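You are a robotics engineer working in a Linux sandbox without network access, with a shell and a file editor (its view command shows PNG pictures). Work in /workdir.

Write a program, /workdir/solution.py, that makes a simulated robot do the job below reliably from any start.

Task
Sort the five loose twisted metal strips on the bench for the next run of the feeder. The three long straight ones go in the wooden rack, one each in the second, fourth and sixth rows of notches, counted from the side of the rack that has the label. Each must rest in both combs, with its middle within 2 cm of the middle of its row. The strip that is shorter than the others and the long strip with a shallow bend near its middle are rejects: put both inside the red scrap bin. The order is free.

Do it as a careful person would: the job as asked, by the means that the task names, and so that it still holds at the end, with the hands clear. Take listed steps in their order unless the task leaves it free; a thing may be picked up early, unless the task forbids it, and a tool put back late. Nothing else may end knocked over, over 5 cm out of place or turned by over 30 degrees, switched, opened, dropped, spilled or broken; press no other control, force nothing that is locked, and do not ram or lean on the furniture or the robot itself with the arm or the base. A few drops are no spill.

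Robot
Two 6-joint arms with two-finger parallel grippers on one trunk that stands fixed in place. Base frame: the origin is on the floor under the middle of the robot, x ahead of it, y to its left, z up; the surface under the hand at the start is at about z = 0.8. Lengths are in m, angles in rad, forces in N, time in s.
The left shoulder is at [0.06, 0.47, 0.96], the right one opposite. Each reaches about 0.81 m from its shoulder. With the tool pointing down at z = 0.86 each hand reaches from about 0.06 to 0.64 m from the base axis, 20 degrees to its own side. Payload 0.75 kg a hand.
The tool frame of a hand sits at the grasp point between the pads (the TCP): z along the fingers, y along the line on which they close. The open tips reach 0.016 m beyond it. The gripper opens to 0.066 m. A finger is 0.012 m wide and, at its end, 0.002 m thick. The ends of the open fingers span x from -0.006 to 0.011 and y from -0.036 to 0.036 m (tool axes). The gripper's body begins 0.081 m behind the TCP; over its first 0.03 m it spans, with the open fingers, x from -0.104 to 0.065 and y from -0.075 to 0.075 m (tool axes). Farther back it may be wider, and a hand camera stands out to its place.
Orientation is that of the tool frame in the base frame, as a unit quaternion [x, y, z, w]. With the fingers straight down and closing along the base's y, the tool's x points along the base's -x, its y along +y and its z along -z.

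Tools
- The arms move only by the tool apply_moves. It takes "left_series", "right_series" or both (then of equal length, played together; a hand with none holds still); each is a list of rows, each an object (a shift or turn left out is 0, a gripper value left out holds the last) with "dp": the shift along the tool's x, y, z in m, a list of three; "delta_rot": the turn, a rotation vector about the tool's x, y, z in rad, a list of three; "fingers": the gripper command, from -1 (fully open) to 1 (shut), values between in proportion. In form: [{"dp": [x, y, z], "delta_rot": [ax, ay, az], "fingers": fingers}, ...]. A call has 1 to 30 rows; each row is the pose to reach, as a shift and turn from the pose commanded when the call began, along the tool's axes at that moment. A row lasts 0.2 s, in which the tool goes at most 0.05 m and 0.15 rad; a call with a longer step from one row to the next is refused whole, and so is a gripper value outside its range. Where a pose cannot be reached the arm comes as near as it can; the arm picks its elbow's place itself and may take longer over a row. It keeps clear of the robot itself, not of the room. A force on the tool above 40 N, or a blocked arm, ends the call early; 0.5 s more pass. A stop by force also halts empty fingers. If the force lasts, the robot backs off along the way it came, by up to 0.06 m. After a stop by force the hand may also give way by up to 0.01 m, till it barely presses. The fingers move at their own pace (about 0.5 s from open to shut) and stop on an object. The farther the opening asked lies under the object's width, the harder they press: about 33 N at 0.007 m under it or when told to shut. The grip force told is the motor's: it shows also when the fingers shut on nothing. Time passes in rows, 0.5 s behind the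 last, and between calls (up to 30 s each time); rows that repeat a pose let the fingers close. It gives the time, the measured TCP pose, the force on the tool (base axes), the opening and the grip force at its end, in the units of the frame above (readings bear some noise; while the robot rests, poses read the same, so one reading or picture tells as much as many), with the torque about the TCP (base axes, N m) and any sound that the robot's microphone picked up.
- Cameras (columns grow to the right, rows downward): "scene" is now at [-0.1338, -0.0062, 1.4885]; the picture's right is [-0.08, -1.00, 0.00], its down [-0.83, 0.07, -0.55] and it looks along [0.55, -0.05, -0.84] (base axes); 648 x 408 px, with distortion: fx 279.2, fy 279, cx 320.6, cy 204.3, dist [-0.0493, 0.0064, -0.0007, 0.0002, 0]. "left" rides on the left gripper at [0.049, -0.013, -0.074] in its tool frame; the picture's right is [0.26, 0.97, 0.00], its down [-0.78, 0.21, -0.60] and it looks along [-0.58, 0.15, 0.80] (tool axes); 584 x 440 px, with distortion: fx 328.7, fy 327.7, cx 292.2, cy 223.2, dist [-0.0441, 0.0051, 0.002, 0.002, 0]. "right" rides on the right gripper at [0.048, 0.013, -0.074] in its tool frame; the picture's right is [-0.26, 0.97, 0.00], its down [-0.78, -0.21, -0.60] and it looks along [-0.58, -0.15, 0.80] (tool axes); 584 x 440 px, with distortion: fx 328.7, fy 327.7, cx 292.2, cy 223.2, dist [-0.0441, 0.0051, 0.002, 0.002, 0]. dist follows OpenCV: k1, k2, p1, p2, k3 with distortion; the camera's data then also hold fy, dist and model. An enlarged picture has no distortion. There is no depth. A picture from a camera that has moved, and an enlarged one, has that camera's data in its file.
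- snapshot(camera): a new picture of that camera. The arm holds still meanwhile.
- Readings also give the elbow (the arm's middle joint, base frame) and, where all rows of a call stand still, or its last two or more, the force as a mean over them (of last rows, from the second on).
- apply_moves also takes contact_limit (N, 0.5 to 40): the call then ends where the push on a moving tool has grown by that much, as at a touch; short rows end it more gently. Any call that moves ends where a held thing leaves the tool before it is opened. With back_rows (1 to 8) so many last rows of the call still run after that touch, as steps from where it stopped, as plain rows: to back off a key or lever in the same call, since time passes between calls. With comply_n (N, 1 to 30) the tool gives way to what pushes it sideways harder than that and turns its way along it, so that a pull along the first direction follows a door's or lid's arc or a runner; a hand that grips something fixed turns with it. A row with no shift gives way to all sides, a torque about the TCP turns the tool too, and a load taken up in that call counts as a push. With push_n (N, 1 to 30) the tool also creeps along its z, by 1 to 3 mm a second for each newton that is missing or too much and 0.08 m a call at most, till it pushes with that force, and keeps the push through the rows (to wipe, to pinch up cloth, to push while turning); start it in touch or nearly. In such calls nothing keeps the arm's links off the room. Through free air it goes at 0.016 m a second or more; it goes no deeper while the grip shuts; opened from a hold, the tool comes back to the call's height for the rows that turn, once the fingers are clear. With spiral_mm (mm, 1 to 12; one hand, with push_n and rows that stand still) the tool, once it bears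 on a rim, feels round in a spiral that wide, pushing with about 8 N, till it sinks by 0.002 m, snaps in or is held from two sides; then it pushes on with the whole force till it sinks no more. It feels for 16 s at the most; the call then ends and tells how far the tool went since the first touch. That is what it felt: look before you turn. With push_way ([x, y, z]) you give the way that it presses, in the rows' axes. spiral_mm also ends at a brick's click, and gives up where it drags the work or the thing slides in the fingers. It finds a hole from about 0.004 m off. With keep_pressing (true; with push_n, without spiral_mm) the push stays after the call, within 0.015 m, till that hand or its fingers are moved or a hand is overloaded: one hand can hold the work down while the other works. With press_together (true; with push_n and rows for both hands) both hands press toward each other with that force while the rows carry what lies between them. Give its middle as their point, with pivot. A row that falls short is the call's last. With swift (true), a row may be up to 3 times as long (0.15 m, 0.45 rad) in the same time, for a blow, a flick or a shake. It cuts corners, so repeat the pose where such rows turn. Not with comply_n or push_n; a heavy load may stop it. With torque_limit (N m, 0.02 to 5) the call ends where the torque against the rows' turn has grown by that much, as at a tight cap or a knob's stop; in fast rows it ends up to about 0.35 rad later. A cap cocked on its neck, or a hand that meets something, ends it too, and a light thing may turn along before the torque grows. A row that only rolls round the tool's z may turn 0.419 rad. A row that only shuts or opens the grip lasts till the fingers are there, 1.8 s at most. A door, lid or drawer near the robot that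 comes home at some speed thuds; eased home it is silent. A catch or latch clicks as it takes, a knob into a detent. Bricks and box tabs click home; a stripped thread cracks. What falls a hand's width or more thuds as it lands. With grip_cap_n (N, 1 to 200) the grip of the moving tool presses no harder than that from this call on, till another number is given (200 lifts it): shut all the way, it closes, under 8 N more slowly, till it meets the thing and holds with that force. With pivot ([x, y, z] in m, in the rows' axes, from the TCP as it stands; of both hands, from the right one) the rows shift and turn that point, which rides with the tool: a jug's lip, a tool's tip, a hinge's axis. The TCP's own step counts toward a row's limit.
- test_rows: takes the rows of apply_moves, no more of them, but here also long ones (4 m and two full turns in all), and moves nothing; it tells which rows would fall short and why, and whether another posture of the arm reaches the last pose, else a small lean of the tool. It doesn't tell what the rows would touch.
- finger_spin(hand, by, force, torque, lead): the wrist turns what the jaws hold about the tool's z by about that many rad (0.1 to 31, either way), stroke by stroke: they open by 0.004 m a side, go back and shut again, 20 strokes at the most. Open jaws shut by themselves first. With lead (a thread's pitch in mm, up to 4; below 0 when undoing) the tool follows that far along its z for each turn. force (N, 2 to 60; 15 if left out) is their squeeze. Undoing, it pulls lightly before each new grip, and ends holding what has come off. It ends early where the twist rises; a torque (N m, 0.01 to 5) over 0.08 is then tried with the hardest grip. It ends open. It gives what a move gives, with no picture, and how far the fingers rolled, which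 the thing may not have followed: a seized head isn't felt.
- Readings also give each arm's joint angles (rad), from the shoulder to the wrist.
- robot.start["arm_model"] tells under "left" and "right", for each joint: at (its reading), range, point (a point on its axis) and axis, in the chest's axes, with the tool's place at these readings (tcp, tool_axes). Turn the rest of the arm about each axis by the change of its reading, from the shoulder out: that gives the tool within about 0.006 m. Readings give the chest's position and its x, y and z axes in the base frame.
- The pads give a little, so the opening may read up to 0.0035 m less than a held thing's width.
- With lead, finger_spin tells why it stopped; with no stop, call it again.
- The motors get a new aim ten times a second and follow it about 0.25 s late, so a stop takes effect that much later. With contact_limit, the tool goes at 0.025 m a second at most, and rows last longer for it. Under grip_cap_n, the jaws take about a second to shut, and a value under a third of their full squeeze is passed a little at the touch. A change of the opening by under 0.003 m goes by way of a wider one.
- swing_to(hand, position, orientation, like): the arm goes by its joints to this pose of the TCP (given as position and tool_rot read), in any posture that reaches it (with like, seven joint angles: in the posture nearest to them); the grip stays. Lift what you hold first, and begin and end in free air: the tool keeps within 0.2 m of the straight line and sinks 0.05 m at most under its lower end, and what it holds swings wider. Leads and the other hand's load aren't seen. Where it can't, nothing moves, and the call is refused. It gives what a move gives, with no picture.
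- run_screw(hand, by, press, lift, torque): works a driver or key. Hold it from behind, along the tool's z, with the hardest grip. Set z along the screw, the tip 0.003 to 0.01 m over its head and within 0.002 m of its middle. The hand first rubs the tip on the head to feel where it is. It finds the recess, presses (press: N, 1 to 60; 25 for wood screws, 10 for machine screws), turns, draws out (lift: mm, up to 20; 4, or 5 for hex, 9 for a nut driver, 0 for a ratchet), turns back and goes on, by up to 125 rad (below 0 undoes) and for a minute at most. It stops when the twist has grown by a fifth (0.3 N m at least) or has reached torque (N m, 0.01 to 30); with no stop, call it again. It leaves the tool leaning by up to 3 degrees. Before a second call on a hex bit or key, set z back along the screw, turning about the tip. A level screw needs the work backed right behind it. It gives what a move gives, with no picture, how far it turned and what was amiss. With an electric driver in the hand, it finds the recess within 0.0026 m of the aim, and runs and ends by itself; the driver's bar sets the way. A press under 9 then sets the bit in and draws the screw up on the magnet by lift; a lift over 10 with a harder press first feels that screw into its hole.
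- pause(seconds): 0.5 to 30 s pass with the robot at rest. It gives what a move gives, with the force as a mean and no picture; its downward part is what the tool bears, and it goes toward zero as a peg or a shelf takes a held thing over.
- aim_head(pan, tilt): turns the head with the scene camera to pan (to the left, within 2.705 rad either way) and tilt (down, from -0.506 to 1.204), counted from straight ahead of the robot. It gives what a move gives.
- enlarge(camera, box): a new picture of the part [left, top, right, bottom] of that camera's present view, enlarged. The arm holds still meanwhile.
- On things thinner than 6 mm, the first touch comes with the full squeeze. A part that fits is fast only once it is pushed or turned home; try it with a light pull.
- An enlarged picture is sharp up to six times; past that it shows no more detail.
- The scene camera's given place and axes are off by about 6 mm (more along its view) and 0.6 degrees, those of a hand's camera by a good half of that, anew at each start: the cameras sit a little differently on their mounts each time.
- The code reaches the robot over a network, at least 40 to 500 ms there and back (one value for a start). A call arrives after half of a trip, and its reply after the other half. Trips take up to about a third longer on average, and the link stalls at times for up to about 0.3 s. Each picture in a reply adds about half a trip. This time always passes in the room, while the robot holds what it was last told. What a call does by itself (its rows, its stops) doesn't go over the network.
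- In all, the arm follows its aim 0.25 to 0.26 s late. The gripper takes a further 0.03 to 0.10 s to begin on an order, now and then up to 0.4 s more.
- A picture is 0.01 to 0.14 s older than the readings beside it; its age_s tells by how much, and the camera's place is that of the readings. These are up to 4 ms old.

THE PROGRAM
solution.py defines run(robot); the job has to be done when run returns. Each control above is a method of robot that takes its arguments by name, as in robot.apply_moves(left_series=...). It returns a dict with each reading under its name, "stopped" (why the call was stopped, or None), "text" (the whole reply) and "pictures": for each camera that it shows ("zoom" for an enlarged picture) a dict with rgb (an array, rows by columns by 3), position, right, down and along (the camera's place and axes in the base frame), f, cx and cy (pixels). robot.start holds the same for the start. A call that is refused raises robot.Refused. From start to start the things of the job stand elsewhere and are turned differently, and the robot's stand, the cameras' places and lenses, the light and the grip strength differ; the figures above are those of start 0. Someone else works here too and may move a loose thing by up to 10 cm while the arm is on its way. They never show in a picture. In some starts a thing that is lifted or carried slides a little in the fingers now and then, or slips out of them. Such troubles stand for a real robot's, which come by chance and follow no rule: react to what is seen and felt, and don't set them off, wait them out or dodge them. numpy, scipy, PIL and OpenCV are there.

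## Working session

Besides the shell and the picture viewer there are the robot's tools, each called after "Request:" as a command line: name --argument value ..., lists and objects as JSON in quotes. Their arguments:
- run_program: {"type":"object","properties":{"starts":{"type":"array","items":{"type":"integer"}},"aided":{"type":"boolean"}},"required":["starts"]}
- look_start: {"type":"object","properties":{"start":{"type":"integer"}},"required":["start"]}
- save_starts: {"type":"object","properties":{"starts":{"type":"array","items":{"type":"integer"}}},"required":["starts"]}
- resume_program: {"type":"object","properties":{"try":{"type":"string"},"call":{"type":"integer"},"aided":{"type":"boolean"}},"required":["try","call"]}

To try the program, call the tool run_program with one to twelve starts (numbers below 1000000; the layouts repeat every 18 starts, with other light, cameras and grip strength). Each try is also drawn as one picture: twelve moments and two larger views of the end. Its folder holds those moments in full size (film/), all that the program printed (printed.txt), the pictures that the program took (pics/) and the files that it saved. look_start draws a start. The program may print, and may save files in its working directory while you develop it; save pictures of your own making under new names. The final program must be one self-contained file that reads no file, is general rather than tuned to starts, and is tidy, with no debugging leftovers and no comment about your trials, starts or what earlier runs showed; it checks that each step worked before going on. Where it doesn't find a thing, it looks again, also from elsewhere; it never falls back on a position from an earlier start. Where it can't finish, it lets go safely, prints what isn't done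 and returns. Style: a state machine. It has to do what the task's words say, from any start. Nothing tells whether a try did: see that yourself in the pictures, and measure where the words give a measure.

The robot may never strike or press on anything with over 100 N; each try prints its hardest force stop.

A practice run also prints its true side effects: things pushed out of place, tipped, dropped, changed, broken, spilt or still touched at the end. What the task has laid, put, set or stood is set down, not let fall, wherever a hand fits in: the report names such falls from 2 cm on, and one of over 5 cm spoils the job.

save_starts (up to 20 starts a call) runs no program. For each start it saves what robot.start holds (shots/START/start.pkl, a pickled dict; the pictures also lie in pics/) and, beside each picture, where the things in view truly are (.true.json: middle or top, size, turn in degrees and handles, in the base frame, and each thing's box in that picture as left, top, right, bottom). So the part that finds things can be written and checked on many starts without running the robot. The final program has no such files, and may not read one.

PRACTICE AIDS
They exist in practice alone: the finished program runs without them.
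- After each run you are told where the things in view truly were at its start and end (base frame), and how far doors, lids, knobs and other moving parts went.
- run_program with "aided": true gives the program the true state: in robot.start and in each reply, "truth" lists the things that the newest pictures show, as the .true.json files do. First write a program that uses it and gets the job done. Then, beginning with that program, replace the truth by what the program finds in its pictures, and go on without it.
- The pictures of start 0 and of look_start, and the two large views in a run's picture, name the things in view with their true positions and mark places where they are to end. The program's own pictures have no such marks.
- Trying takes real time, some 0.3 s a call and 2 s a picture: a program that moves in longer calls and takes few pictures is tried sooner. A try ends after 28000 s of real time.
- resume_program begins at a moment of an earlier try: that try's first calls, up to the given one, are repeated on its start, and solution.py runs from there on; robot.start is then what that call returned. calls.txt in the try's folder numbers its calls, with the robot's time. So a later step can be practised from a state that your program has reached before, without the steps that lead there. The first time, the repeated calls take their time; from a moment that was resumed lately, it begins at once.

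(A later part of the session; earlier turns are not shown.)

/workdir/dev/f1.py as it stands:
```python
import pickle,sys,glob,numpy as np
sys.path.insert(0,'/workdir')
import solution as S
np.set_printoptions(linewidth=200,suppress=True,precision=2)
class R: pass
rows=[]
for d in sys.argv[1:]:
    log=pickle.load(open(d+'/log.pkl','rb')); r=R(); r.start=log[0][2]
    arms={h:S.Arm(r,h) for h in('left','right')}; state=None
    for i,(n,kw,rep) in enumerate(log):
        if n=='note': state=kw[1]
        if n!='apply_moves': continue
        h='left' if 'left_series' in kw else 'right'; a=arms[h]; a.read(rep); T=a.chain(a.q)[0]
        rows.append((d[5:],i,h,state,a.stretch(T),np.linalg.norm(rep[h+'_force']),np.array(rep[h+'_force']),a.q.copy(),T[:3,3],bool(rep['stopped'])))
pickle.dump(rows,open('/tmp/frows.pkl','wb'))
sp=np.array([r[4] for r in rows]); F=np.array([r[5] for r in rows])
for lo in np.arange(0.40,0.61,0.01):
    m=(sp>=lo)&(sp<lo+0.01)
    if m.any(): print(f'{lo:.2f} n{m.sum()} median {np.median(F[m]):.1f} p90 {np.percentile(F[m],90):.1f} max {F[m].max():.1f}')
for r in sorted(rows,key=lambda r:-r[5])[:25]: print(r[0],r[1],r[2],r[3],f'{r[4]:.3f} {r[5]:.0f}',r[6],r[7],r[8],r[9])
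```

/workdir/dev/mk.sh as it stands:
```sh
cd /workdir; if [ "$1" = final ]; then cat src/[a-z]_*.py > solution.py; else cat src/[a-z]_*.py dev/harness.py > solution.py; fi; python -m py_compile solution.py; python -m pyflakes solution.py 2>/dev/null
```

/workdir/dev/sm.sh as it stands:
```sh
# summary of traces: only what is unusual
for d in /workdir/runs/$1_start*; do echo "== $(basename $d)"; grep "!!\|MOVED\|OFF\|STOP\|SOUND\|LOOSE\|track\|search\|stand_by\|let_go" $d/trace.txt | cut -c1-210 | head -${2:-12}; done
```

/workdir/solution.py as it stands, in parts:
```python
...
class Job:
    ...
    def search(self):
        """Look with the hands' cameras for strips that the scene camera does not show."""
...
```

Request:
run_program --starts '[126849,200001,400012,600003,799995,222226,422225,622213]'

```text
start 126849: the program ran to its end; ended at 673 s after 268 calls; force stops 0; side effects: none; picture: runs/024_start126849/film.png
truly, at the start (base frame, m): twisted metal strip middle [0.46, -0.38, 0.809], turned -90.0 degrees; sixth rack groove top [0.69, -0.33, 0.824], turned -90.0 degrees; twisted metal strip middle [0.39, -0.375, 0.809], turned -90.0 degrees; fourth rack groove top [0.63, -0.33, 0.824], turned -90.0 degrees; twisted metal strip middle [0.257, -0.338, 0.809], turned -90.0 degrees; second rack groove top [0.57, -0.33, 0.824], turned -90.0 degrees; short twisted strip middle [0.31, 0.093, 0.809], turned -96.0 degrees; red scrap bin middle [0.57, 0.07, 0.862], turned 0.0 degrees; bent twisted strip middle [0.408, 0.078, 0.809], turned -98.0 degrees; first tube brush tuft middle [0.529, 0.352, 0.814], slid to -0.0 (shut 0.0, open 0.002); third tube brush tuft middle [0.521, 0.352, 0.806], slid to -0.0 (shut 0.0, open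 0.002); marker pen middle [0.34, 0.75, 0.809], turned -90.0 degrees; brass push rod middle [0.574, 0.5, 0.81], turned -89.0 degrees
truly, at the end (base frame, m): twisted metal strip middle [0.69, -0.332, 0.833], turned -90.0 degrees; sixth rack groove top [0.69, -0.33, 0.824], turned -90.0 degrees; twisted metal strip middle [0.63, -0.329, 0.833], turned -90.0 degrees; fourth rack groove top [0.63, -0.33, 0.824], turned -90.0 degrees; twisted metal strip middle [0.569, -0.331, 0.833], turned -90.0 degrees; second rack groove top [0.57, -0.33, 0.824], turned -90.0 degrees; short twisted strip middle [0.62, 0.11, 0.813], turned -91.0 degrees; red scrap bin middle [0.57, 0.07, 0.862], turned 0.0 degrees; bent twisted strip middle [0.631, 0.078, 0.82], turned -90.0 degrees; second tube brush tuft middle [0.521, 0.352, 0.814], slid to -0.0 (shut 0.0, open 0.002); first tube brush tuft middle [0.529, 0.352, 0.814], slid to -0.0 (shut 0.0, open 0.002); third tube brush tuft middle [0.521, 0.352, 0.806], slid to -0.0 (shut 0.0, open 0.002); marker pen middle [0.34, 0.75, 0.809], turned -90.0 degrees; brass push rod middle [0.574, 0.5, 0.81], turned -89.0 degrees
truly, parts that move: first tube brush tuft slides from 0 (shut) to 2 (open) mm: -0 at the start, -0 to -0 on the way, -0 at the end; third tube brush tuft slides from 0 (shut) to 2 (open) mm: -0 at the start, -0 to -0 on the way, -0 at the end; second tube brush tuft slides from 0 (shut) to 2 (open) mm: -0 at the start, -0 to -0 on the way, -0 at the end; red emergency stop slides from 0 (shut) to 8 (open) mm: 0 at the start, 0 to 0 on the way, 0 at the end; black lift switch turns from 0 (shut) to 60 (open) degrees: 0 at the start, 0 to 0 on the way, 0 at the end; green feed button slides from 0 (shut) to 5 (open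) mm: -0 at the start, -0 to -0 on the way, -0 at the end; blue reset button slides from 0 (shut) to 5 (open) mm: -0 at the start, -0 to -0 on the way, -0 at the end; wooden strip lift slides from 0 (shut) to 50 (open) mm: -0 at the start, -0 to -0 on the way, -0 at the end
Done: three strips are racked, two are in the bin.
picks 5 time 667.1

start 200001: the program ran to its end; ended at 647 s after 259 calls; force stops 0; side effects: none; picture: runs/024_start200001/film.png
truly, at the start (base frame, m): twisted metal strip middle [0.46, -0.38, 0.809], turned -90.0 degrees; sixth rack groove top [0.69, -0.33, 0.824], turned -90.0 degrees; twisted metal strip middle [0.39, -0.375, 0.809], turned -90.0 degrees; fourth rack groove top [0.63, -0.33, 0.824], turned -90.0 degrees; twisted metal strip middle [0.257, -0.338, 0.809], turned -90.0 degrees; second rack groove top [0.57, -0.33, 0.824], turned -90.0 degrees; short twisted strip middle [0.31, 0.093, 0.809], turned -96.0 degrees; red scrap bin middle [0.57, 0.07, 0.862], turned 0.0 degrees; bent twisted strip middle [0.408, 0.078, 0.809], turned -98.0 degrees; second tube brush tuft middle [0.521, 0.352, 0.814], slid to -0.0 (shut 0.0, open 0.002); first tube brush tuft middle [0.529, 0.352, 0.814], slid to -0.0 (shut 0.0, open 0.002); third tube brush tuft middle [0.521, 0.352, 0.806], slid to -0.0 (shut 0.0, open 0.002); brass push rod middle [0.574, 0.5, 0.81], turned -89.0 degrees; red emergency stop middle [0.678, 0.408, 0.892], slid to 0.0 (shut 0.0, open 0.008); black lift switch middle [0.678, 0.475, 0.876], turned to 0.0 degrees (shut 0.0, open 60.0); green feed button middle [0.678, 0.54, 0.87], slid to -0.0 (shut 0.0, open 0.005)
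truly, at the end (base frame, m): twisted metal strip middle [0.691, -0.331, 0.833], turned -90.0 degrees; sixth rack groove top [0.69, -0.33, 0.824], turned -90.0 degrees; twisted metal strip middle [0.631, -0.33, 0.833], turned -90.0 degrees; fourth rack groove top [0.63, -0.33, 0.824], turned -90.0 degrees; twisted metal strip middle [0.569, -0.329, 0.833], turned -90.0 degrees; second rack groove top [0.57, -0.33, 0.824], turned -90.0 degrees; short twisted strip middle [0.635, 0.109, 0.813], turned -92.0 degrees; red scrap bin middle [0.57, 0.069, 0.862], turned 0.0 degrees; bent twisted strip middle [0.617, 0.077, 0.813], turned -93.0 degrees; second tube brush tuft middle [0.521, 0.352, 0.814], slid to -0.0 (shut 0.0, open 0.002); first tube brush tuft middle [0.529, 0.352, 0.814], slid to -0.0 (shut 0.0, open 0.002); third tube brush tuft middle [0.521, 0.352, 0.806], slid to -0.0 (shut 0.0, open 0.002); marker pen middle [0.34, 0.75, 0.809], turned -90.0 degrees
truly, parts that move: second tube brush tuft slides from 0 (shut) to 2 (open) mm: -0 at the start, -0 to -0 on the way, -0 at the end; first tube brush tuft slides from 0 (shut) to 2 (open) mm: -0 at the start, -0 to -0 on the way, -0 at the end; third tube brush tuft slides from 0 (shut) to 2 (open) mm: -0 at the start, -0 to -0 on the way, -0 at the end; red emergency stop slides from 0 (shut) to 8 (open) mm: 0 at the start, 0 to 0 on the way, 0 at the end; black lift switch turns from 0 (shut) to 60 (open) degrees: 0 at the start, 0 to 0 on the way, 0 at the end; green feed button slides from 0 (shut) to 5 (open) mm: -0 at the start, -0 to -0 on the way, -0 at the end; blue reset button slides from 0 (shut) to 5 (open) mm: -0 at the start, -0 to -0 on the way, -0 at the end; wooden strip lift slides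 from 0 (shut) to 50 (open) mm: -0 at the start, -0 to -0 on the way, -0 at the end
Done: three strips are racked, two are in the bin.
picks 5 time 640.4

start 400012: the program ran to its end; ended at 595 s after 260 calls; force stops 0; side effects: none; picture: runs/024_start400012/film.png
truly, at the start (base frame, m): twisted metal strip middle [0.475, -0.378, 0.809], turned -90.0 degrees; sixth rack groove top [0.69, -0.33, 0.824], turned -90.0 degrees; twisted metal strip middle [0.361, -0.383, 0.809], turned -90.0 degrees; fourth rack groove top [0.63, -0.33, 0.824], turned -90.0 degrees; twisted metal strip middle [0.293, -0.379, 0.809], turned -90.0 degrees; second rack groove top [0.57, -0.33, 0.824], turned -90.0 degrees; short twisted strip middle [0.293, 0.028, 0.809], turned -98.0 degrees; red scrap bin middle [0.57, 0.07, 0.862], turned 0.0 degrees; bent twisted strip middle [0.408, 0.078, 0.809], turned -93.0 degrees; second tube brush tuft middle [0.521, 0.352, 0.814], slid to -0.0 (shut 0.0, open 0.002); first tube brush tuft middle [0.529, 0.352, 0.814], slid to -0.0 (shut 0.0, open 0.002); third tube brush tuft middle [0.521, 0.352, 0.806], slid to -0.0 (shut 0.0, open 0.002); brass push rod middle [0.574, 0.5, 0.81], turned -89.0 degrees; red emergency stop middle [0.678, 0.408, 0.892], slid to 0.0 (shut 0.0, open 0.008); black lift switch middle [0.678, 0.475, 0.876], turned to 0.0 degrees (shut 0.0, open 60.0); green feed button middle [0.678, 0.54, 0.87], slid to -0.0 (shut 0.0, open 0.005)
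truly, at the end (base frame, m): twisted metal strip middle [0.689, -0.332, 0.833], turned -90.0 degrees; sixth rack groove top [0.69, -0.33, 0.824], turned -90.0 degrees; twisted metal strip middle [0.629, -0.328, 0.833], turned -90.0 degrees; fourth rack groove top [0.63, -0.33, 0.824], turned -90.0 degrees; twisted metal strip middle [0.568, -0.332, 0.833], turned -90.0 degrees; second rack groove top [0.57, -0.33, 0.824], turned -90.0 degrees; short twisted strip middle [0.638, 0.11, 0.813], turned -90.0 degrees; red scrap bin middle [0.57, 0.07, 0.862], turned 0.0 degrees; bent twisted strip middle [0.624, 0.08, 0.813], turned -92.0 degrees; second tube brush tuft middle [0.521, 0.352, 0.814], slid to -0.0 (shut 0.0, open 0.002); first tube brush tuft middle [0.529, 0.352, 0.814], slid to -0.0 (shut 0.0, open 0.002); third tube brush tuft middle [0.521, 0.352, 0.806], slid to -0.0 (shut 0.0, open 0.002); marker pen middle [0.34, 0.75, 0.809], turned -90.0 degrees; brass push rod middle [0.574, 0.5, 0.81], turned -89.0 degrees
truly, parts that move: second tube brush tuft slides from 0 (shut) to 2 (open) mm: -0 at the start, -0 to -0 on the way, -0 at the end; first tube brush tuft slides from 0 (shut) to 2 (open) mm: -0 at the start, -0 to -0 on the way, -0 at the end; third tube brush tuft slides from 0 (shut) to 2 (open) mm: -0 at the start, -0 to -0 on the way, -0 at the end; red emergency stop slides from 0 (shut) to 8 (open) mm: 0 at the start, 0 to 0 on the way, 0 at the end; black lift switch turns from 0 (shut) to 60 (open) degrees: 0 at the start, 0 to 0 on the way, 0 at the end; green feed button slides from 0 (shut) to 5 (open) mm: -0 at the start, -0 to -0 on the way, -0 at the end; wooden strip lift slides from 0 (shut) to 50 (open) mm: -0 at the start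, -0 to -0 on the way, -0 at the end; fourth tube brush tuft slides from 0 (shut) to 2 (open) mm: -0 at the start, -0 to -0 on the way, -0 at the end
Done: three strips are racked, two are in the bin.
picks 5 time 589.8

start 600003: the program ran to its end; ended at 700 s after 280 calls; force stops 0; side effects: none; picture: runs/024_start600003/film.png
truly, at the start (base frame, m): twisted metal strip middle [0.474, -0.33, 0.809], turned -90.0 degrees; sixth rack groove top [0.69, -0.28, 0.824], turned -90.0 degrees; twisted metal strip middle [0.364, -0.326, 0.809], turned -90.0 degrees; fourth rack groove top [0.63, -0.28, 0.824], turned -90.0 degrees; twisted metal strip middle [0.304, -0.313, 0.809], turned -90.0 degrees; second rack groove top [0.57, -0.28, 0.824], turned -90.0 degrees; short twisted strip middle [0.275, 0.195, 0.809], turned 102.0 degrees; red scrap bin middle [0.587, 0.127, 0.862], turned 164.0 degrees; bent twisted strip middle [0.406, 0.089, 0.809], turned 82.0 degrees; wooden strip rack middle [0.615, -0.28, 0.816], turned -90.0 degrees
truly, at the end (base frame, m): twisted metal strip middle [0.688, -0.28, 0.833], turned -90.0 degrees; sixth rack groove top [0.689, -0.28, 0.824], turned -90.0 degrees; twisted metal strip middle [0.628, -0.28, 0.833], turned -90.0 degrees; fourth rack groove top [0.629, -0.28, 0.824], turned -90.0 degrees; twisted metal strip middle [0.568, -0.282, 0.833], turned -90.0 degrees; second rack groove top [0.569, -0.28, 0.824], turned -90.0 degrees; short twisted strip middle [0.633, 0.092, 0.813], turned 72.0 degrees; red scrap bin middle [0.584, 0.127, 0.862], turned 164.0 degrees; bent twisted strip middle [0.629, 0.107, 0.82], turned 76.0 degrees; second tube brush tuft middle [0.521, 0.402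, 0.814], slid to -0.0 (shut 0.0, open 0.002); first tube brush tuft middle [0.529, 0.402, 0.814], slid to -0.0 (shut 0.0, open 0.002); third tube brush tuft middle [0.521, 0.402, 0.806], slid to -0.0 (shut 0.0, open 0.002)
truly, parts that move: second tube brush tuft slides from 0 (shut) to 2 (open) mm: -0 at the start, -0 to -0 on the way, -0 at the end; first tube brush tuft slides from 0 (shut) to 2 (open) mm: -0 at the start, -0 to -0 on the way, -0 at the end; third tube brush tuft slides from 0 (shut) to 2 (open) mm: -0 at the start, -0 to -0 on the way, -0 at the end; red emergency stop slides from 0 (shut) to 8 (open) mm: 0 at the start, 0 to 0 on the way, 0 at the end; black lift switch turns from 0 (shut) to 60 (open) degrees: 0 at the start, 0 to 0 on the way, 0 at the end; green feed button slides from 0 (shut) to 5 (open) mm: -0 at the start, -0 to -0 on the way, -0 at the end; wooden strip lift slides from 0 (shut) to 50 (open) mm: -0 at the start, -0 to -0 on the way, -0 at the end; fourth tube brush tuft slides from 0 (shut) to 2 (open) mm: -0 at the start, -0 to -0 on the way, -0 at the end
Done: three strips are racked, two are in the bin.
picks 5 time 693.5

start 799995: the program ran to its end; ended at 656 s after 263 calls; force stops 0; side effects: none; picture: runs/024_start799995/film.png
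truly, at the start (base frame, m): twisted metal strip middle [0.46, -0.38, 0.809], turned -90.0 degrees; sixth rack groove top [0.69, -0.33, 0.824], turned -90.0 degrees; twisted metal strip middle [0.39, -0.375, 0.809], turned -90.0 degrees; fourth rack groove top [0.63, -0.33, 0.824], turned -90.0 degrees; twisted metal strip middle [0.257, -0.338, 0.809], turned -90.0 degrees; second rack groove top [0.57, -0.33, 0.824], turned -90.0 degrees; short twisted strip middle [0.31, 0.093, 0.809], turned -96.0 degrees; red scrap bin middle [0.57, 0.07, 0.862], turned 0.0 degrees; bent twisted strip middle [0.408, 0.078, 0.809], turned -98.0 degrees; second tube brush tuft middle [0.521, 0.352, 0.814], slid to -0.0 (shut 0.0, open 0.002); first tube brush tuft middle [0.529, 0.352, 0.814], slid to -0.0 (shut 0.0, open 0.002); third tube brush tuft middle [0.521, 0.352, 0.806], slid to -0.0 (shut 0.0, open 0.002); marker pen middle [0.34, 0.75, 0.809], turned -90.0 degrees; brass push rod middle [0.574, 0.5, 0.81], turned -89.0 degrees
truly, at the end (base frame, m): twisted metal strip middle [0.688, -0.33, 0.833], turned -90.0 degrees; sixth rack groove top [0.689, -0.33, 0.824], turned -90.0 degrees; twisted metal strip middle [0.628, -0.332, 0.833], turned -90.0 degrees; fourth rack groove top [0.629, -0.33, 0.824], turned -90.0 degrees; twisted metal strip middle [0.569, -0.332, 0.833], turned -90.0 degrees; second rack groove top [0.569, -0.33, 0.824], turned -90.0 degrees; short twisted strip middle [0.625, 0.113, 0.813], turned -88.0 degrees; red scrap bin middle [0.57, 0.07, 0.862], turned 0.0 degrees; bent twisted strip middle [0.613, 0.085, 0.813], turned -90.0 degrees; second tube brush tuft middle [0.521, 0.352, 0.814], slid to -0.0 (shut 0.0, open 0.002); first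 tube brush tuft middle [0.529, 0.352, 0.814], slid to -0.0 (shut 0.0, open 0.002); third tube brush tuft middle [0.521, 0.352, 0.806], slid to -0.0 (shut 0.0, open 0.002); marker pen middle [0.34, 0.75, 0.809], turned -90.0 degrees
truly, parts that move: second tube brush tuft slides from 0 (shut) to 2 (open) mm: -0 at the start, -0 to -0 on the way, -0 at the end; first tube brush tuft slides from 0 (shut) to 2 (open) mm: -0 at the start, -0 to -0 on the way, -0 at the end; third tube brush tuft slides from 0 (shut) to 2 (open) mm: -0 at the start, -0 to -0 on the way, -0 at the end; red emergency stop slides from 0 (shut) to 8 (open) mm: 0 at the start, 0 to 0 on the way, 0 at the end; black lift switch turns from 0 (shut) to 60 (open) degrees: 0 at the start, 0 to 0 on the way, 0 at the end; fourth tube brush tuft slides from 0 (shut) to 2 (open) mm: -0 at the start, -0 to -0 on the way, -0 at the end; green feed button slides from 0 (shut) to 5 (open) mm: -0 at the start, -0 to -0 on the way, -0 at the end; blue reset button slides from 0 (shut) to 5 (open) mm: -0 at the start, -0 to -0 on the way, -0 at the end
Done: three strips are racked, two are in the bin.
picks 5 time 649.8

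start 222226: the program ran to its end; ended at 592 s after 274 calls; force stops 0; side effects: bent twisted strip was let fall 2 cm into its place; picture: runs/024_start222226/film.png
truly, at the start (base frame, m): twisted metal strip middle [0.475, -0.378, 0.809], turned -90.0 degrees; sixth rack groove top [0.69, -0.33, 0.824], turned -90.0 degrees; twisted metal strip middle [0.361, -0.383, 0.809], turned -90.0 degrees; fourth rack groove top [0.63, -0.33, 0.824], turned -90.0 degrees; twisted metal strip middle [0.293, -0.379, 0.809], turned -90.0 degrees; second rack groove top [0.57, -0.33, 0.824], turned -90.0 degrees; short twisted strip middle [0.293, 0.028, 0.809], turned -98.0 degrees; red scrap bin middle [0.57, 0.07, 0.862], turned 0.0 degrees; bent twisted strip middle [0.408, 0.079, 0.809], turned -93.0 degrees; second tube brush tuft middle [0.521, 0.352, 0.814], slid to -0.0 (shut 0.0, open 0.002); first tube brush tuft middle [0.529, 0.352, 0.814], slid to -0.0 (shut 0.0, open 0.002); third tube brush tuft middle [0.521, 0.352, 0.806], slid to -0.0 (shut 0.0, open 0.002); brass push rod middle [0.574, 0.5, 0.81], turned -89.0 degrees; red emergency stop middle [0.678, 0.408, 0.892], slid to 0.0 (shut 0.0, open 0.008); black lift switch middle [0.678, 0.475, 0.876], turned to 0.0 degrees (shut 0.0, open 60.0); green feed button middle [0.678, 0.54, 0.87], slid to -0.0 (shut 0.0, open 0.005)
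truly, at the end (base frame, m): twisted metal strip middle [0.689, -0.33, 0.833], turned -90.0 degrees; sixth rack groove top [0.69, -0.33, 0.824], turned -90.0 degrees; twisted metal strip middle [0.63, -0.33, 0.833], turned -90.0 degrees; fourth rack groove top [0.63, -0.33, 0.824], turned -90.0 degrees; twisted metal strip middle [0.569, -0.329, 0.833], turned -90.0 degrees; second rack groove top [0.57, -0.33, 0.824], turned -90.0 degrees; short twisted strip middle [0.607, 0.108, 0.813], turned -90.0 degrees; red scrap bin middle [0.571, 0.07, 0.862], turned 0.0 degrees; bent twisted strip middle [0.593, 0.085, 0.821], turned -90.0 degrees; second tube brush tuft middle [0.521, 0.352, 0.814], slid to -0.0 (shut 0.0, open 0.002); first tube brush tuft middle [0.529, 0.352, 0.814], slid to -0.0 (shut 0.0, open 0.002); third tube brush tuft middle [0.521, 0.352, 0.806], slid to -0.0 (shut 0.0, open 0.002); marker pen middle [0.34, 0.75, 0.809], turned -90.0 degrees; brass push rod middle [0.574, 0.5, 0.81], turned -89.0 degrees
truly, parts that move: second tube brush tuft slides from 0 (shut) to 2 (open) mm: -0 at the start, -0 to -0 on the way, -0 at the end; first tube brush tuft slides from 0 (shut) to 2 (open) mm: -0 at the start, -0 to -0 on the way, -0 at the end; third tube brush tuft slides from 0 (shut) to 2 (open) mm: -0 at the start, -0 to -0 on the way, -0 at the end; red emergency stop slides from 0 (shut) to 8 (open) mm: 0 at the start, 0 to 0 on the way, 0 at the end; black lift switch turns from 0 (shut) to 60 (open) degrees: 0 at the start, 0 to 0 on the way, 0 at the end; green feed button slides from 0 (shut) to 5 (open) mm: -0 at the start, -0 to -0 on the way, -0 at the end; fourth tube brush tuft slides from 0 (shut) to 2 (open) mm: -0 at the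 start, -0 to -0 on the way, -0 at the end; blue reset button slides from 0 (shut) to 5 (open) mm: -0 at the start, -0 to -0 on the way, -0 at the end
Done: three strips are racked, two are in the bin.
picks 5 time 587.5

start 422225: the program ran to its end; ended at 573 s after 266 calls; force stops 0; side effects: none; picture: runs/024_start422225/film.png
truly, at the start (base frame, m): twisted metal strip middle [0.41, -0.38, 0.809], turned -90.0 degrees; sixth rack groove top [0.64, -0.33, 0.824], turned -90.0 degrees; twisted metal strip middle [0.316, -0.38, 0.809], turned -90.0 degrees; fourth rack groove top [0.58, -0.33, 0.824], turned -90.0 degrees; twisted metal strip middle [0.278, -0.376, 0.809], turned -90.0 degrees; second rack groove top [0.52, -0.33, 0.824], turned -90.0 degrees; short twisted strip middle [0.297, 0.057, 0.809], turned -98.0 degrees; red scrap bin middle [0.534, 0.043, 0.862], turned 2.0 degrees; bent twisted strip middle [0.384, 0.014, 0.809], turned 83.0 degrees; second tube brush tuft middle [0.471, 0.352, 0.814], slid to -0.0 (shut 0.0, open 0.002); first tube brush tuft middle [0.479, 0.352, 0.814], slid to -0.0 (shut 0.0, open 0.002); third tube brush tuft middle [0.471, 0.352, 0.806], slid to -0.0 (shut 0.0, open 0.002); wooden strip rack middle [0.565, -0.33, 0.816], turned -90.0 degrees; brass push rod middle [0.524, 0.5, 0.81], turned -89.0 degrees; red emergency stop middle [0.628, 0.408, 0.892], slid to 0.0 (shut 0.0, open 0.008); black lift switch middle [0.628, 0.475, 0.876], turned to 0.0 degrees (shut 0.0, open 60.0)
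truly, at the end (base frame, m): twisted metal strip middle [0.64, -0.329, 0.833], turned -90.0 degrees; sixth rack groove top [0.641, -0.33, 0.824], turned -90.0 degrees; twisted metal strip middle [0.58, -0.328, 0.833], turned -90.0 degrees; fourth rack groove top [0.581, -0.33, 0.824], turned -90.0 degrees; twisted metal strip middle [0.522, -0.33, 0.833], turned -90.0 degrees; second rack groove top [0.521, -0.33, 0.824], turned -90.0 degrees; short twisted strip middle [0.598, 0.083, 0.813], turned -87.0 degrees; red scrap bin middle [0.533, 0.042, 0.862], turned 3.0 degrees; bent twisted strip middle [0.577, 0.052, 0.813], turned 91.0 degrees; second tube brush tuft middle [0.471, 0.352, 0.814], slid to -0.0 (shut 0.0, open 0.002); first tube brush tuft middle [0.479, 0.352, 0.814], slid to -0.0 (shut 0.0, open 0.002); third tube brush tuft middle [0.471, 0.352, 0.806], slid to -0.0 (shut 0.0, open 0.002); brass push rod middle [0.524, 0.5, 0.81], turned -89.0 degrees; red emergency stop middle [0.628, 0.408, 0.892], slid to 0.0 (shut 0.0, open 0.008); black lift switch middle [0.628, 0.475, 0.876], turned to 0.0 degrees (shut 0.0, open 60.0); green feed button middle [0.628, 0.54, 0.87], slid to -0.0 (shut 0.0, open 0.005)
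truly, parts that move: second tube brush tuft slides from 0 (shut) to 2 (open) mm: -0 at the start, -0 to -0 on the way, -0 at the end; first tube brush tuft slides from 0 (shut) to 2 (open) mm: -0 at the start, -0 to -0 on the way, -0 at the end; third tube brush tuft slides from 0 (shut) to 2 (open) mm: -0 at the start, -0 to -0 on the way, -0 at the end; red emergency stop slides from 0 (shut) to 8 (open) mm: 0 at the start, 0 to 0 on the way, 0 at the end; black lift switch turns from 0 (shut) to 60 (open) degrees: 0 at the start, 0 to 0 on the way, 0 at the end; green feed button slides from 0 (shut) to 5 (open) mm: -0 at the start, -0 to -0 on the way, -0 at the end; black pusher bar slides from 0 (shut) to 68 (open) mm: 0 at the start, 0 to 0 on the way, 0 at the end; fourth tube brush tuft slides from 0 (shut) to 2 (open) mm: -0 at the start, -0 to -0 on the way, -0 at the end
Done: three strips are racked, two are in the bin.
picks 5 time 568.1

start 622213: the program ran to its end; ended at 627 s after 270 calls; force stops 0; side effects: none; picture: runs/024_start622213/film.png
truly, at the start (base frame, m): twisted metal strip middle [0.449, -0.336, 0.809], turned -90.0 degrees; sixth rack groove top [0.69, -0.28, 0.824], turned -90.0 degrees; twisted metal strip middle [0.373, -0.327, 0.809], turned -90.0 degrees; fourth rack groove top [0.63, -0.28, 0.824], turned -90.0 degrees; twisted metal strip middle [0.278, -0.298, 0.809], turned -90.0 degrees; second rack groove top [0.57, -0.28, 0.824], turned -90.0 degrees; short twisted strip middle [0.313, 0.136, 0.809], turned 67.0 degrees; red scrap bin middle [0.57, 0.12, 0.862], turned 0.0 degrees; bent twisted strip middle [0.428, 0.144, 0.809], turned 86.0 degrees; second tube brush tuft middle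 [0.521, 0.402, 0.814], slid to -0.0 (shut 0.0, open 0.002); first tube brush tuft middle [0.529, 0.402, 0.814], slid to -0.0 (shut 0.0, open 0.002); third tube brush tuft middle [0.521, 0.402, 0.806], slid to -0.0 (shut 0.0, open 0.002)
truly, at the end (base frame, m): twisted metal strip middle [0.689, -0.279, 0.833], turned -90.0 degrees; sixth rack groove top [0.69, -0.28, 0.824], turned -90.0 degrees; twisted metal strip middle [0.629, -0.281, 0.833], turned -90.0 degrees; fourth rack groove top [0.63, -0.28, 0.824], turned -90.0 degrees; twisted metal strip middle [0.569, -0.281, 0.833], turned -90.0 degrees; second rack groove top [0.57, -0.28, 0.824], turned -90.0 degrees; short twisted strip middle [0.602, 0.16, 0.813], turned 90.0 degrees; red scrap bin middle [0.569, 0.119, 0.862], turned 0.0 degrees; bent twisted strip middle [0.578, 0.128, 0.813], turned 93.0 degrees; second tube brush tuft middle [0.521, 0.402, 0.814], slid to -0.0 (shut 0.0, open 0.002); first tube brush tuft middle [0.529, 0.402, 0.814], slid to -0.0 (shut 0.0, open 0.002); third tube brush tuft middle [0.521, 0.402, 0.806], slid to -0.0 (shut 0.0, open 0.002)
truly, parts that move: second tube brush tuft slides from 0 (shut) to 2 (open) mm: -0 at the start, -0 to -0 on the way, -0 at the end; first tube brush tuft slides from 0 (shut) to 2 (open) mm: -0 at the start, -0 to -0 on the way, -0 at the end; third tube brush tuft slides from 0 (shut) to 2 (open) mm: -0 at the start, -0 to -0 on the way, -0 at the end; black pusher bar slides from 0 (shut) to 68 (open) mm: 0 at the start, 0 to 0 on the way, 0 at the end; red emergency stop slides from 0 (shut) to 8 (open) mm: 0 at the start, 0 to 0 on the way, 0 at the end; black lift switch turns from 0 (shut) to 60 (open) degrees: 0 at the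 start, 0 to 0 on the way, 0 at the end; green feed button slides from 0 (shut) to 5 (open) mm: -0 at the start, -0 to -0 on the way, -0 at the end; fourth tube brush tuft slides from 0 (shut) to 2 (open) mm: -0 at the start, -0 to -0 on the way, -0 at the end
Done: three strips are racked, two are in the bin.
picks 5 time 621.6
```

```bash
cd /workdir; sh dev/mk.sh final; python dev/f1.py runs/024_* | sed -n 12,28p; sh dev/sm.sh 024
```

```text
0.51 n37 median 17.5 p90 22.4 max 23.4
0.52 n74 median 8.6 p90 21.2 max 25.5
0.53 n83 median 9.9 p90 24.3 max 26.3
0.54 n101 median 16.1 p90 26.2 max 30.3
0.55 n119 median 15.3 p90 28.7 max 32.7
0.56 n20 median 12.1 p90 27.8 max 29.5
024_start799995 118 left align 0.554 33 [ 27.5 -17.2  -4.5] [ 0.55  0.87  1.02 -0.33  0.9  -0.81] [0.62 0.19 0.84] False
024_start799995 180 left align 0.557 32 [ 28.5 -15.2  -3.2] [ 0.51  0.84  1.01  0.07  0.86 -0.99] [0.61 0.15 0.86] False
024_start799995 130 left lay 0.554 32 [ 27.9 -14.4   6. ] [0.48 0.55 1.02 0.06 1.13 0.6 ] [0.58 0.18 1.  ] False
024_start126849 127 left lay 0.553 31 [ 27.  -14.6   6.1] [0.48 0.54 1.04 0.07 1.12 0.68] [0.58 0.19 1.  ] False
024_start799995 179 left align 0.558 31 [ 26.4 -15.   -4.4] [ 0.51  0.84  1.    0.07  0.86 -0.99] [0.61 0.15 0.86] False
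024_start200001 120 left align 0.544 30 [ 24.2 -17.5  -5.4] [ 0.55  0.84  1.11 -0.44  0.77 -0.7 ] [0.63 0.19 0.84] False
024_start200001 114 left align 0.546 30 [ 25.  -16.9   2.1] [ 0.59  0.61  1.09 -0.37  1.02 -0.79] [0.6  0.19 0.97] False
024_start126849 166 left align 0.550 30 [ 25.8 -15.6   2.2] [ 0.56  0.61  1.06 -0.04  0.96 -0.9 ] [0.59 0.15 0.96] False
024_start799995 188 left lay 0.554 30 [ 23.8 -17.3   6.2] [0.62 0.55 1.02 0.03 1.   0.89] [0.56 0.11 1.02] False
024_start126849 116 left align 0.553 30 [ 25.1 -16.1  -3. ] [ 0.55  0.87  1.04 -0.34  0.87 -0.76] [0.62 0.19 0.83] False
024_start200001 113 left align 0.547 30 [ 24.6 -17.    1.5] [ 0.58  0.61  1.08 -0.36  1.03 -0.8 ] [0.6  0.19 0.96] False
== 024_start126849
187 364s c8 inspect str(456,-383,809 y89.6 p0) m0.43 LOOSE  
195 379s c8 inspect str(254,-341,807 y89.5 p0) m0.37 LOOSE  
203 395s c9 inspect str(386,-379,809 y89.5 p-0) m0.43 LOOSE  
== 024_start200001
== 024_start222226
197 327s c8 inspect str(291,-384,808 y89.4 p-1) m0.40 LOOSE  
205 340s c8 inspect str(359,-389,808 y89.4 p-0) m0.42 LOOSE  
213 360s c9 inspect str(474,-384,808 y89.3 p-1) m0.36 LOOSE  
== 024_start400012
== 024_start422225
== 024_start600003
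   track Bin 0.0026275397284662365
== 024_start622213
== 024_start799995
```

```bash
cd /workdir; grep -h "check_bin\|survey" runs/024_start126849/trace.txt | cut -c1-220 | head -6; grep -h "check_bin\|survey" runs/024_start222226/trace.txt | cut -c1-220| head -6
```

```text
70 124s c47 survey str(455,-383,809 y89.7 p0) str(253,-341,809 y89.6 p0) str(385,-378,809 y89.7 p0) ben(398,77,809 y82.1 p-0) sho(309,92,809 y84.2 p-0) R[] B0 
127 261s c4 check_bin sho(622,106,813 y89.3 p0)  
134 261s c3 survey str(455,-383,809 y89.7 p0) str(253,-341,809 y89.6 p0) str(385,-378,809 y89.7 p0) ben(398,77,809 y82.1 p-0) R[] B1 
177 351s c8 check_bin str(629,82,813 y89.3 p-0) sho(618,87,815 y88.9 p-0)   
183 351s c2 survey str(455,-383,809 y89.7 p0) str(253,-341,809 y89.6 p0) str(385,-378,809 y89.7 p0) R[] B2 
265 486s c4 survey str(254,-341,807 y89.5 p0) str(386,-379,809 y89.5 p-0) R[6] B2 
71 105s c44 survey str(291,-383,809 y89.7 p0) sho(294,23,809 y81.7 p-0) str(359,-388,809 y89.7 p0) str(473,-384,809 y89.7 p0) ben(400,74,809 y86.7 p-0) R[] B0 
130 229s c5 check_bin sho(627,102,813 y89.4 p0)  
137 229s c3 survey str(291,-383,809 y89.7 p0) str(359,-388,809 y89.7 p0) str(473,-384,809 y89.7 p0) ben(400,74,809 y86.7 p-0) R[] B1 
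187 316s c9 check_bin str(594,83,813 y89.6 p-0) sho(611,105,813 y90.0 p0)   
193 316s c2 survey str(291,-383,809 y89.7 p0) str(359,-388,809 y89.7 p0) str(473,-384,809 y89.7 p0) R[] B2 
275 434s c4 survey str(291,-384,808 y89.4 p-1) str(359,-389,808 y89.4 p-0) R[6] B2 
```

```bash
cd /workdir; cp -r src bak/src7; sh dev/mk.sh final; cat src/[a-z]_*.py | cmp - solution.py && echo "clean build"; cp solution.py bak/sol_final_b.py; md5sum solution.py; diff bak/sol_final_a.py solution.py; python - <<'EOF'
import random,os,re
used={int(re.search(r'start(\d+)',d).group(1)) for d in os.listdir('runs') if re.search(r'start(\d+)',d)}|set(range(18))
r=random.SystemRandom(); out=[]
for l in range(18):
    while True:
        n=r.randrange(1000,55000)*18+l
        if n not in used and n<1000000: break
    out.append(n)
r.shuffle(out); print(out); print([n%18 for n in out])
EOF
```

```text
clean build
ddba4866f2cc5e88dfecc05cb7fba98e  solution.py
32c32
< CLEAR_Z = BENCH_Z + BIN_TOP + 0.04
---
> CLEAR_Z = BENCH_Z + BIN_TOP + 0.045
505a506,516
>     def way_out(self, tool):
>         """Two poses that take a tool out: up till its body is over the rim, then on up and toward the robot.
> 
>         That spares a stretched arm, whose joints' friction reads as a large force.
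>         """
>         away = self.pose[:3, 0] * np.sign(self.pose[0, 0])
>         room = np.clip((tool[:3, 3] - self.pose[:3, 3]) @ away + 0.02, 0, 0.03)
>         rise = max(CLEAR_Z - tool[2, 3], 0)
>         upright = np.clip(BENCH_Z + BIN_TOP + 0.02 - carry(tool, BODY)[:, 2].min(), 0, rise)
>         return [shifted(tool, Z * upright), shifted(tool, Z * rise - away * room)]
> 
1459c1470
<         """Open a little and draw the fingers back along themselves, or straight up out of the bin."""
---
>         """Open a little and draw the fingers back along themselves, or up out of the bin."""
1462c1473
<             arm.rise(CLEAR_Z)
---
>             self.climb(arm)
1465a1477,1485
>     def climb(self, arm):
>         """Go up above everything."""
>         if self.bin.surrounds(arm.tool()[:3, 3]):
>             for pose in self.bin.way_out(arm.tool()):
>                 if arm.miss(pose) > 0.003:
>                     arm.move(pose)
>         else:
>             arm.rise(CLEAR_Z)
> 
1813a1834,1839
>     def way_in(self):
>         """The poses by which the hand comes down to its goal."""
>         if self.goal.fixture is self.cell.bin:
>             return self.cell.bin.way_out(self.release_pose)[::-1]
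>         return [shifted(self.release_pose, Z * self.goal.hover)]
> 
1815c1841
<         self.cell.travel(self.arm, shifted(self.release_pose, Z * self.goal.hover), 0.03, self.held.axis())
---
>         self.cell.travel(self.arm, self.way_in()[0], 0.03, self.held.axis())
1842,1843c1868,1870
<         for height, tolerance in ((goal.hover, 0.003), (0.013, 0.0012)):
<             arm.settle(shifted(self.release_pose, Z * height), tolerance)
---
>         for pose in self.way_in():
>             arm.settle(pose, 0.003)
>         arm.settle(shifted(self.release_pose, Z * 0.013), 0.0012)
1921c1948
<         self.arm.rise(CLEAR_Z)
---
>         self.cell.climb(self.arm)
[651431, 627409, 848033, 688749, 924417, 57499, 149498, 137381, 79120, 452418, 642272, 835342, 918522, 323688, 780140, 586660, 453253, 585237]
[11, 1, 17, 15, 9, 7, 8, 5, 10, 6, 14, 16, 0, 12, 2, 4, 13, 3]
```

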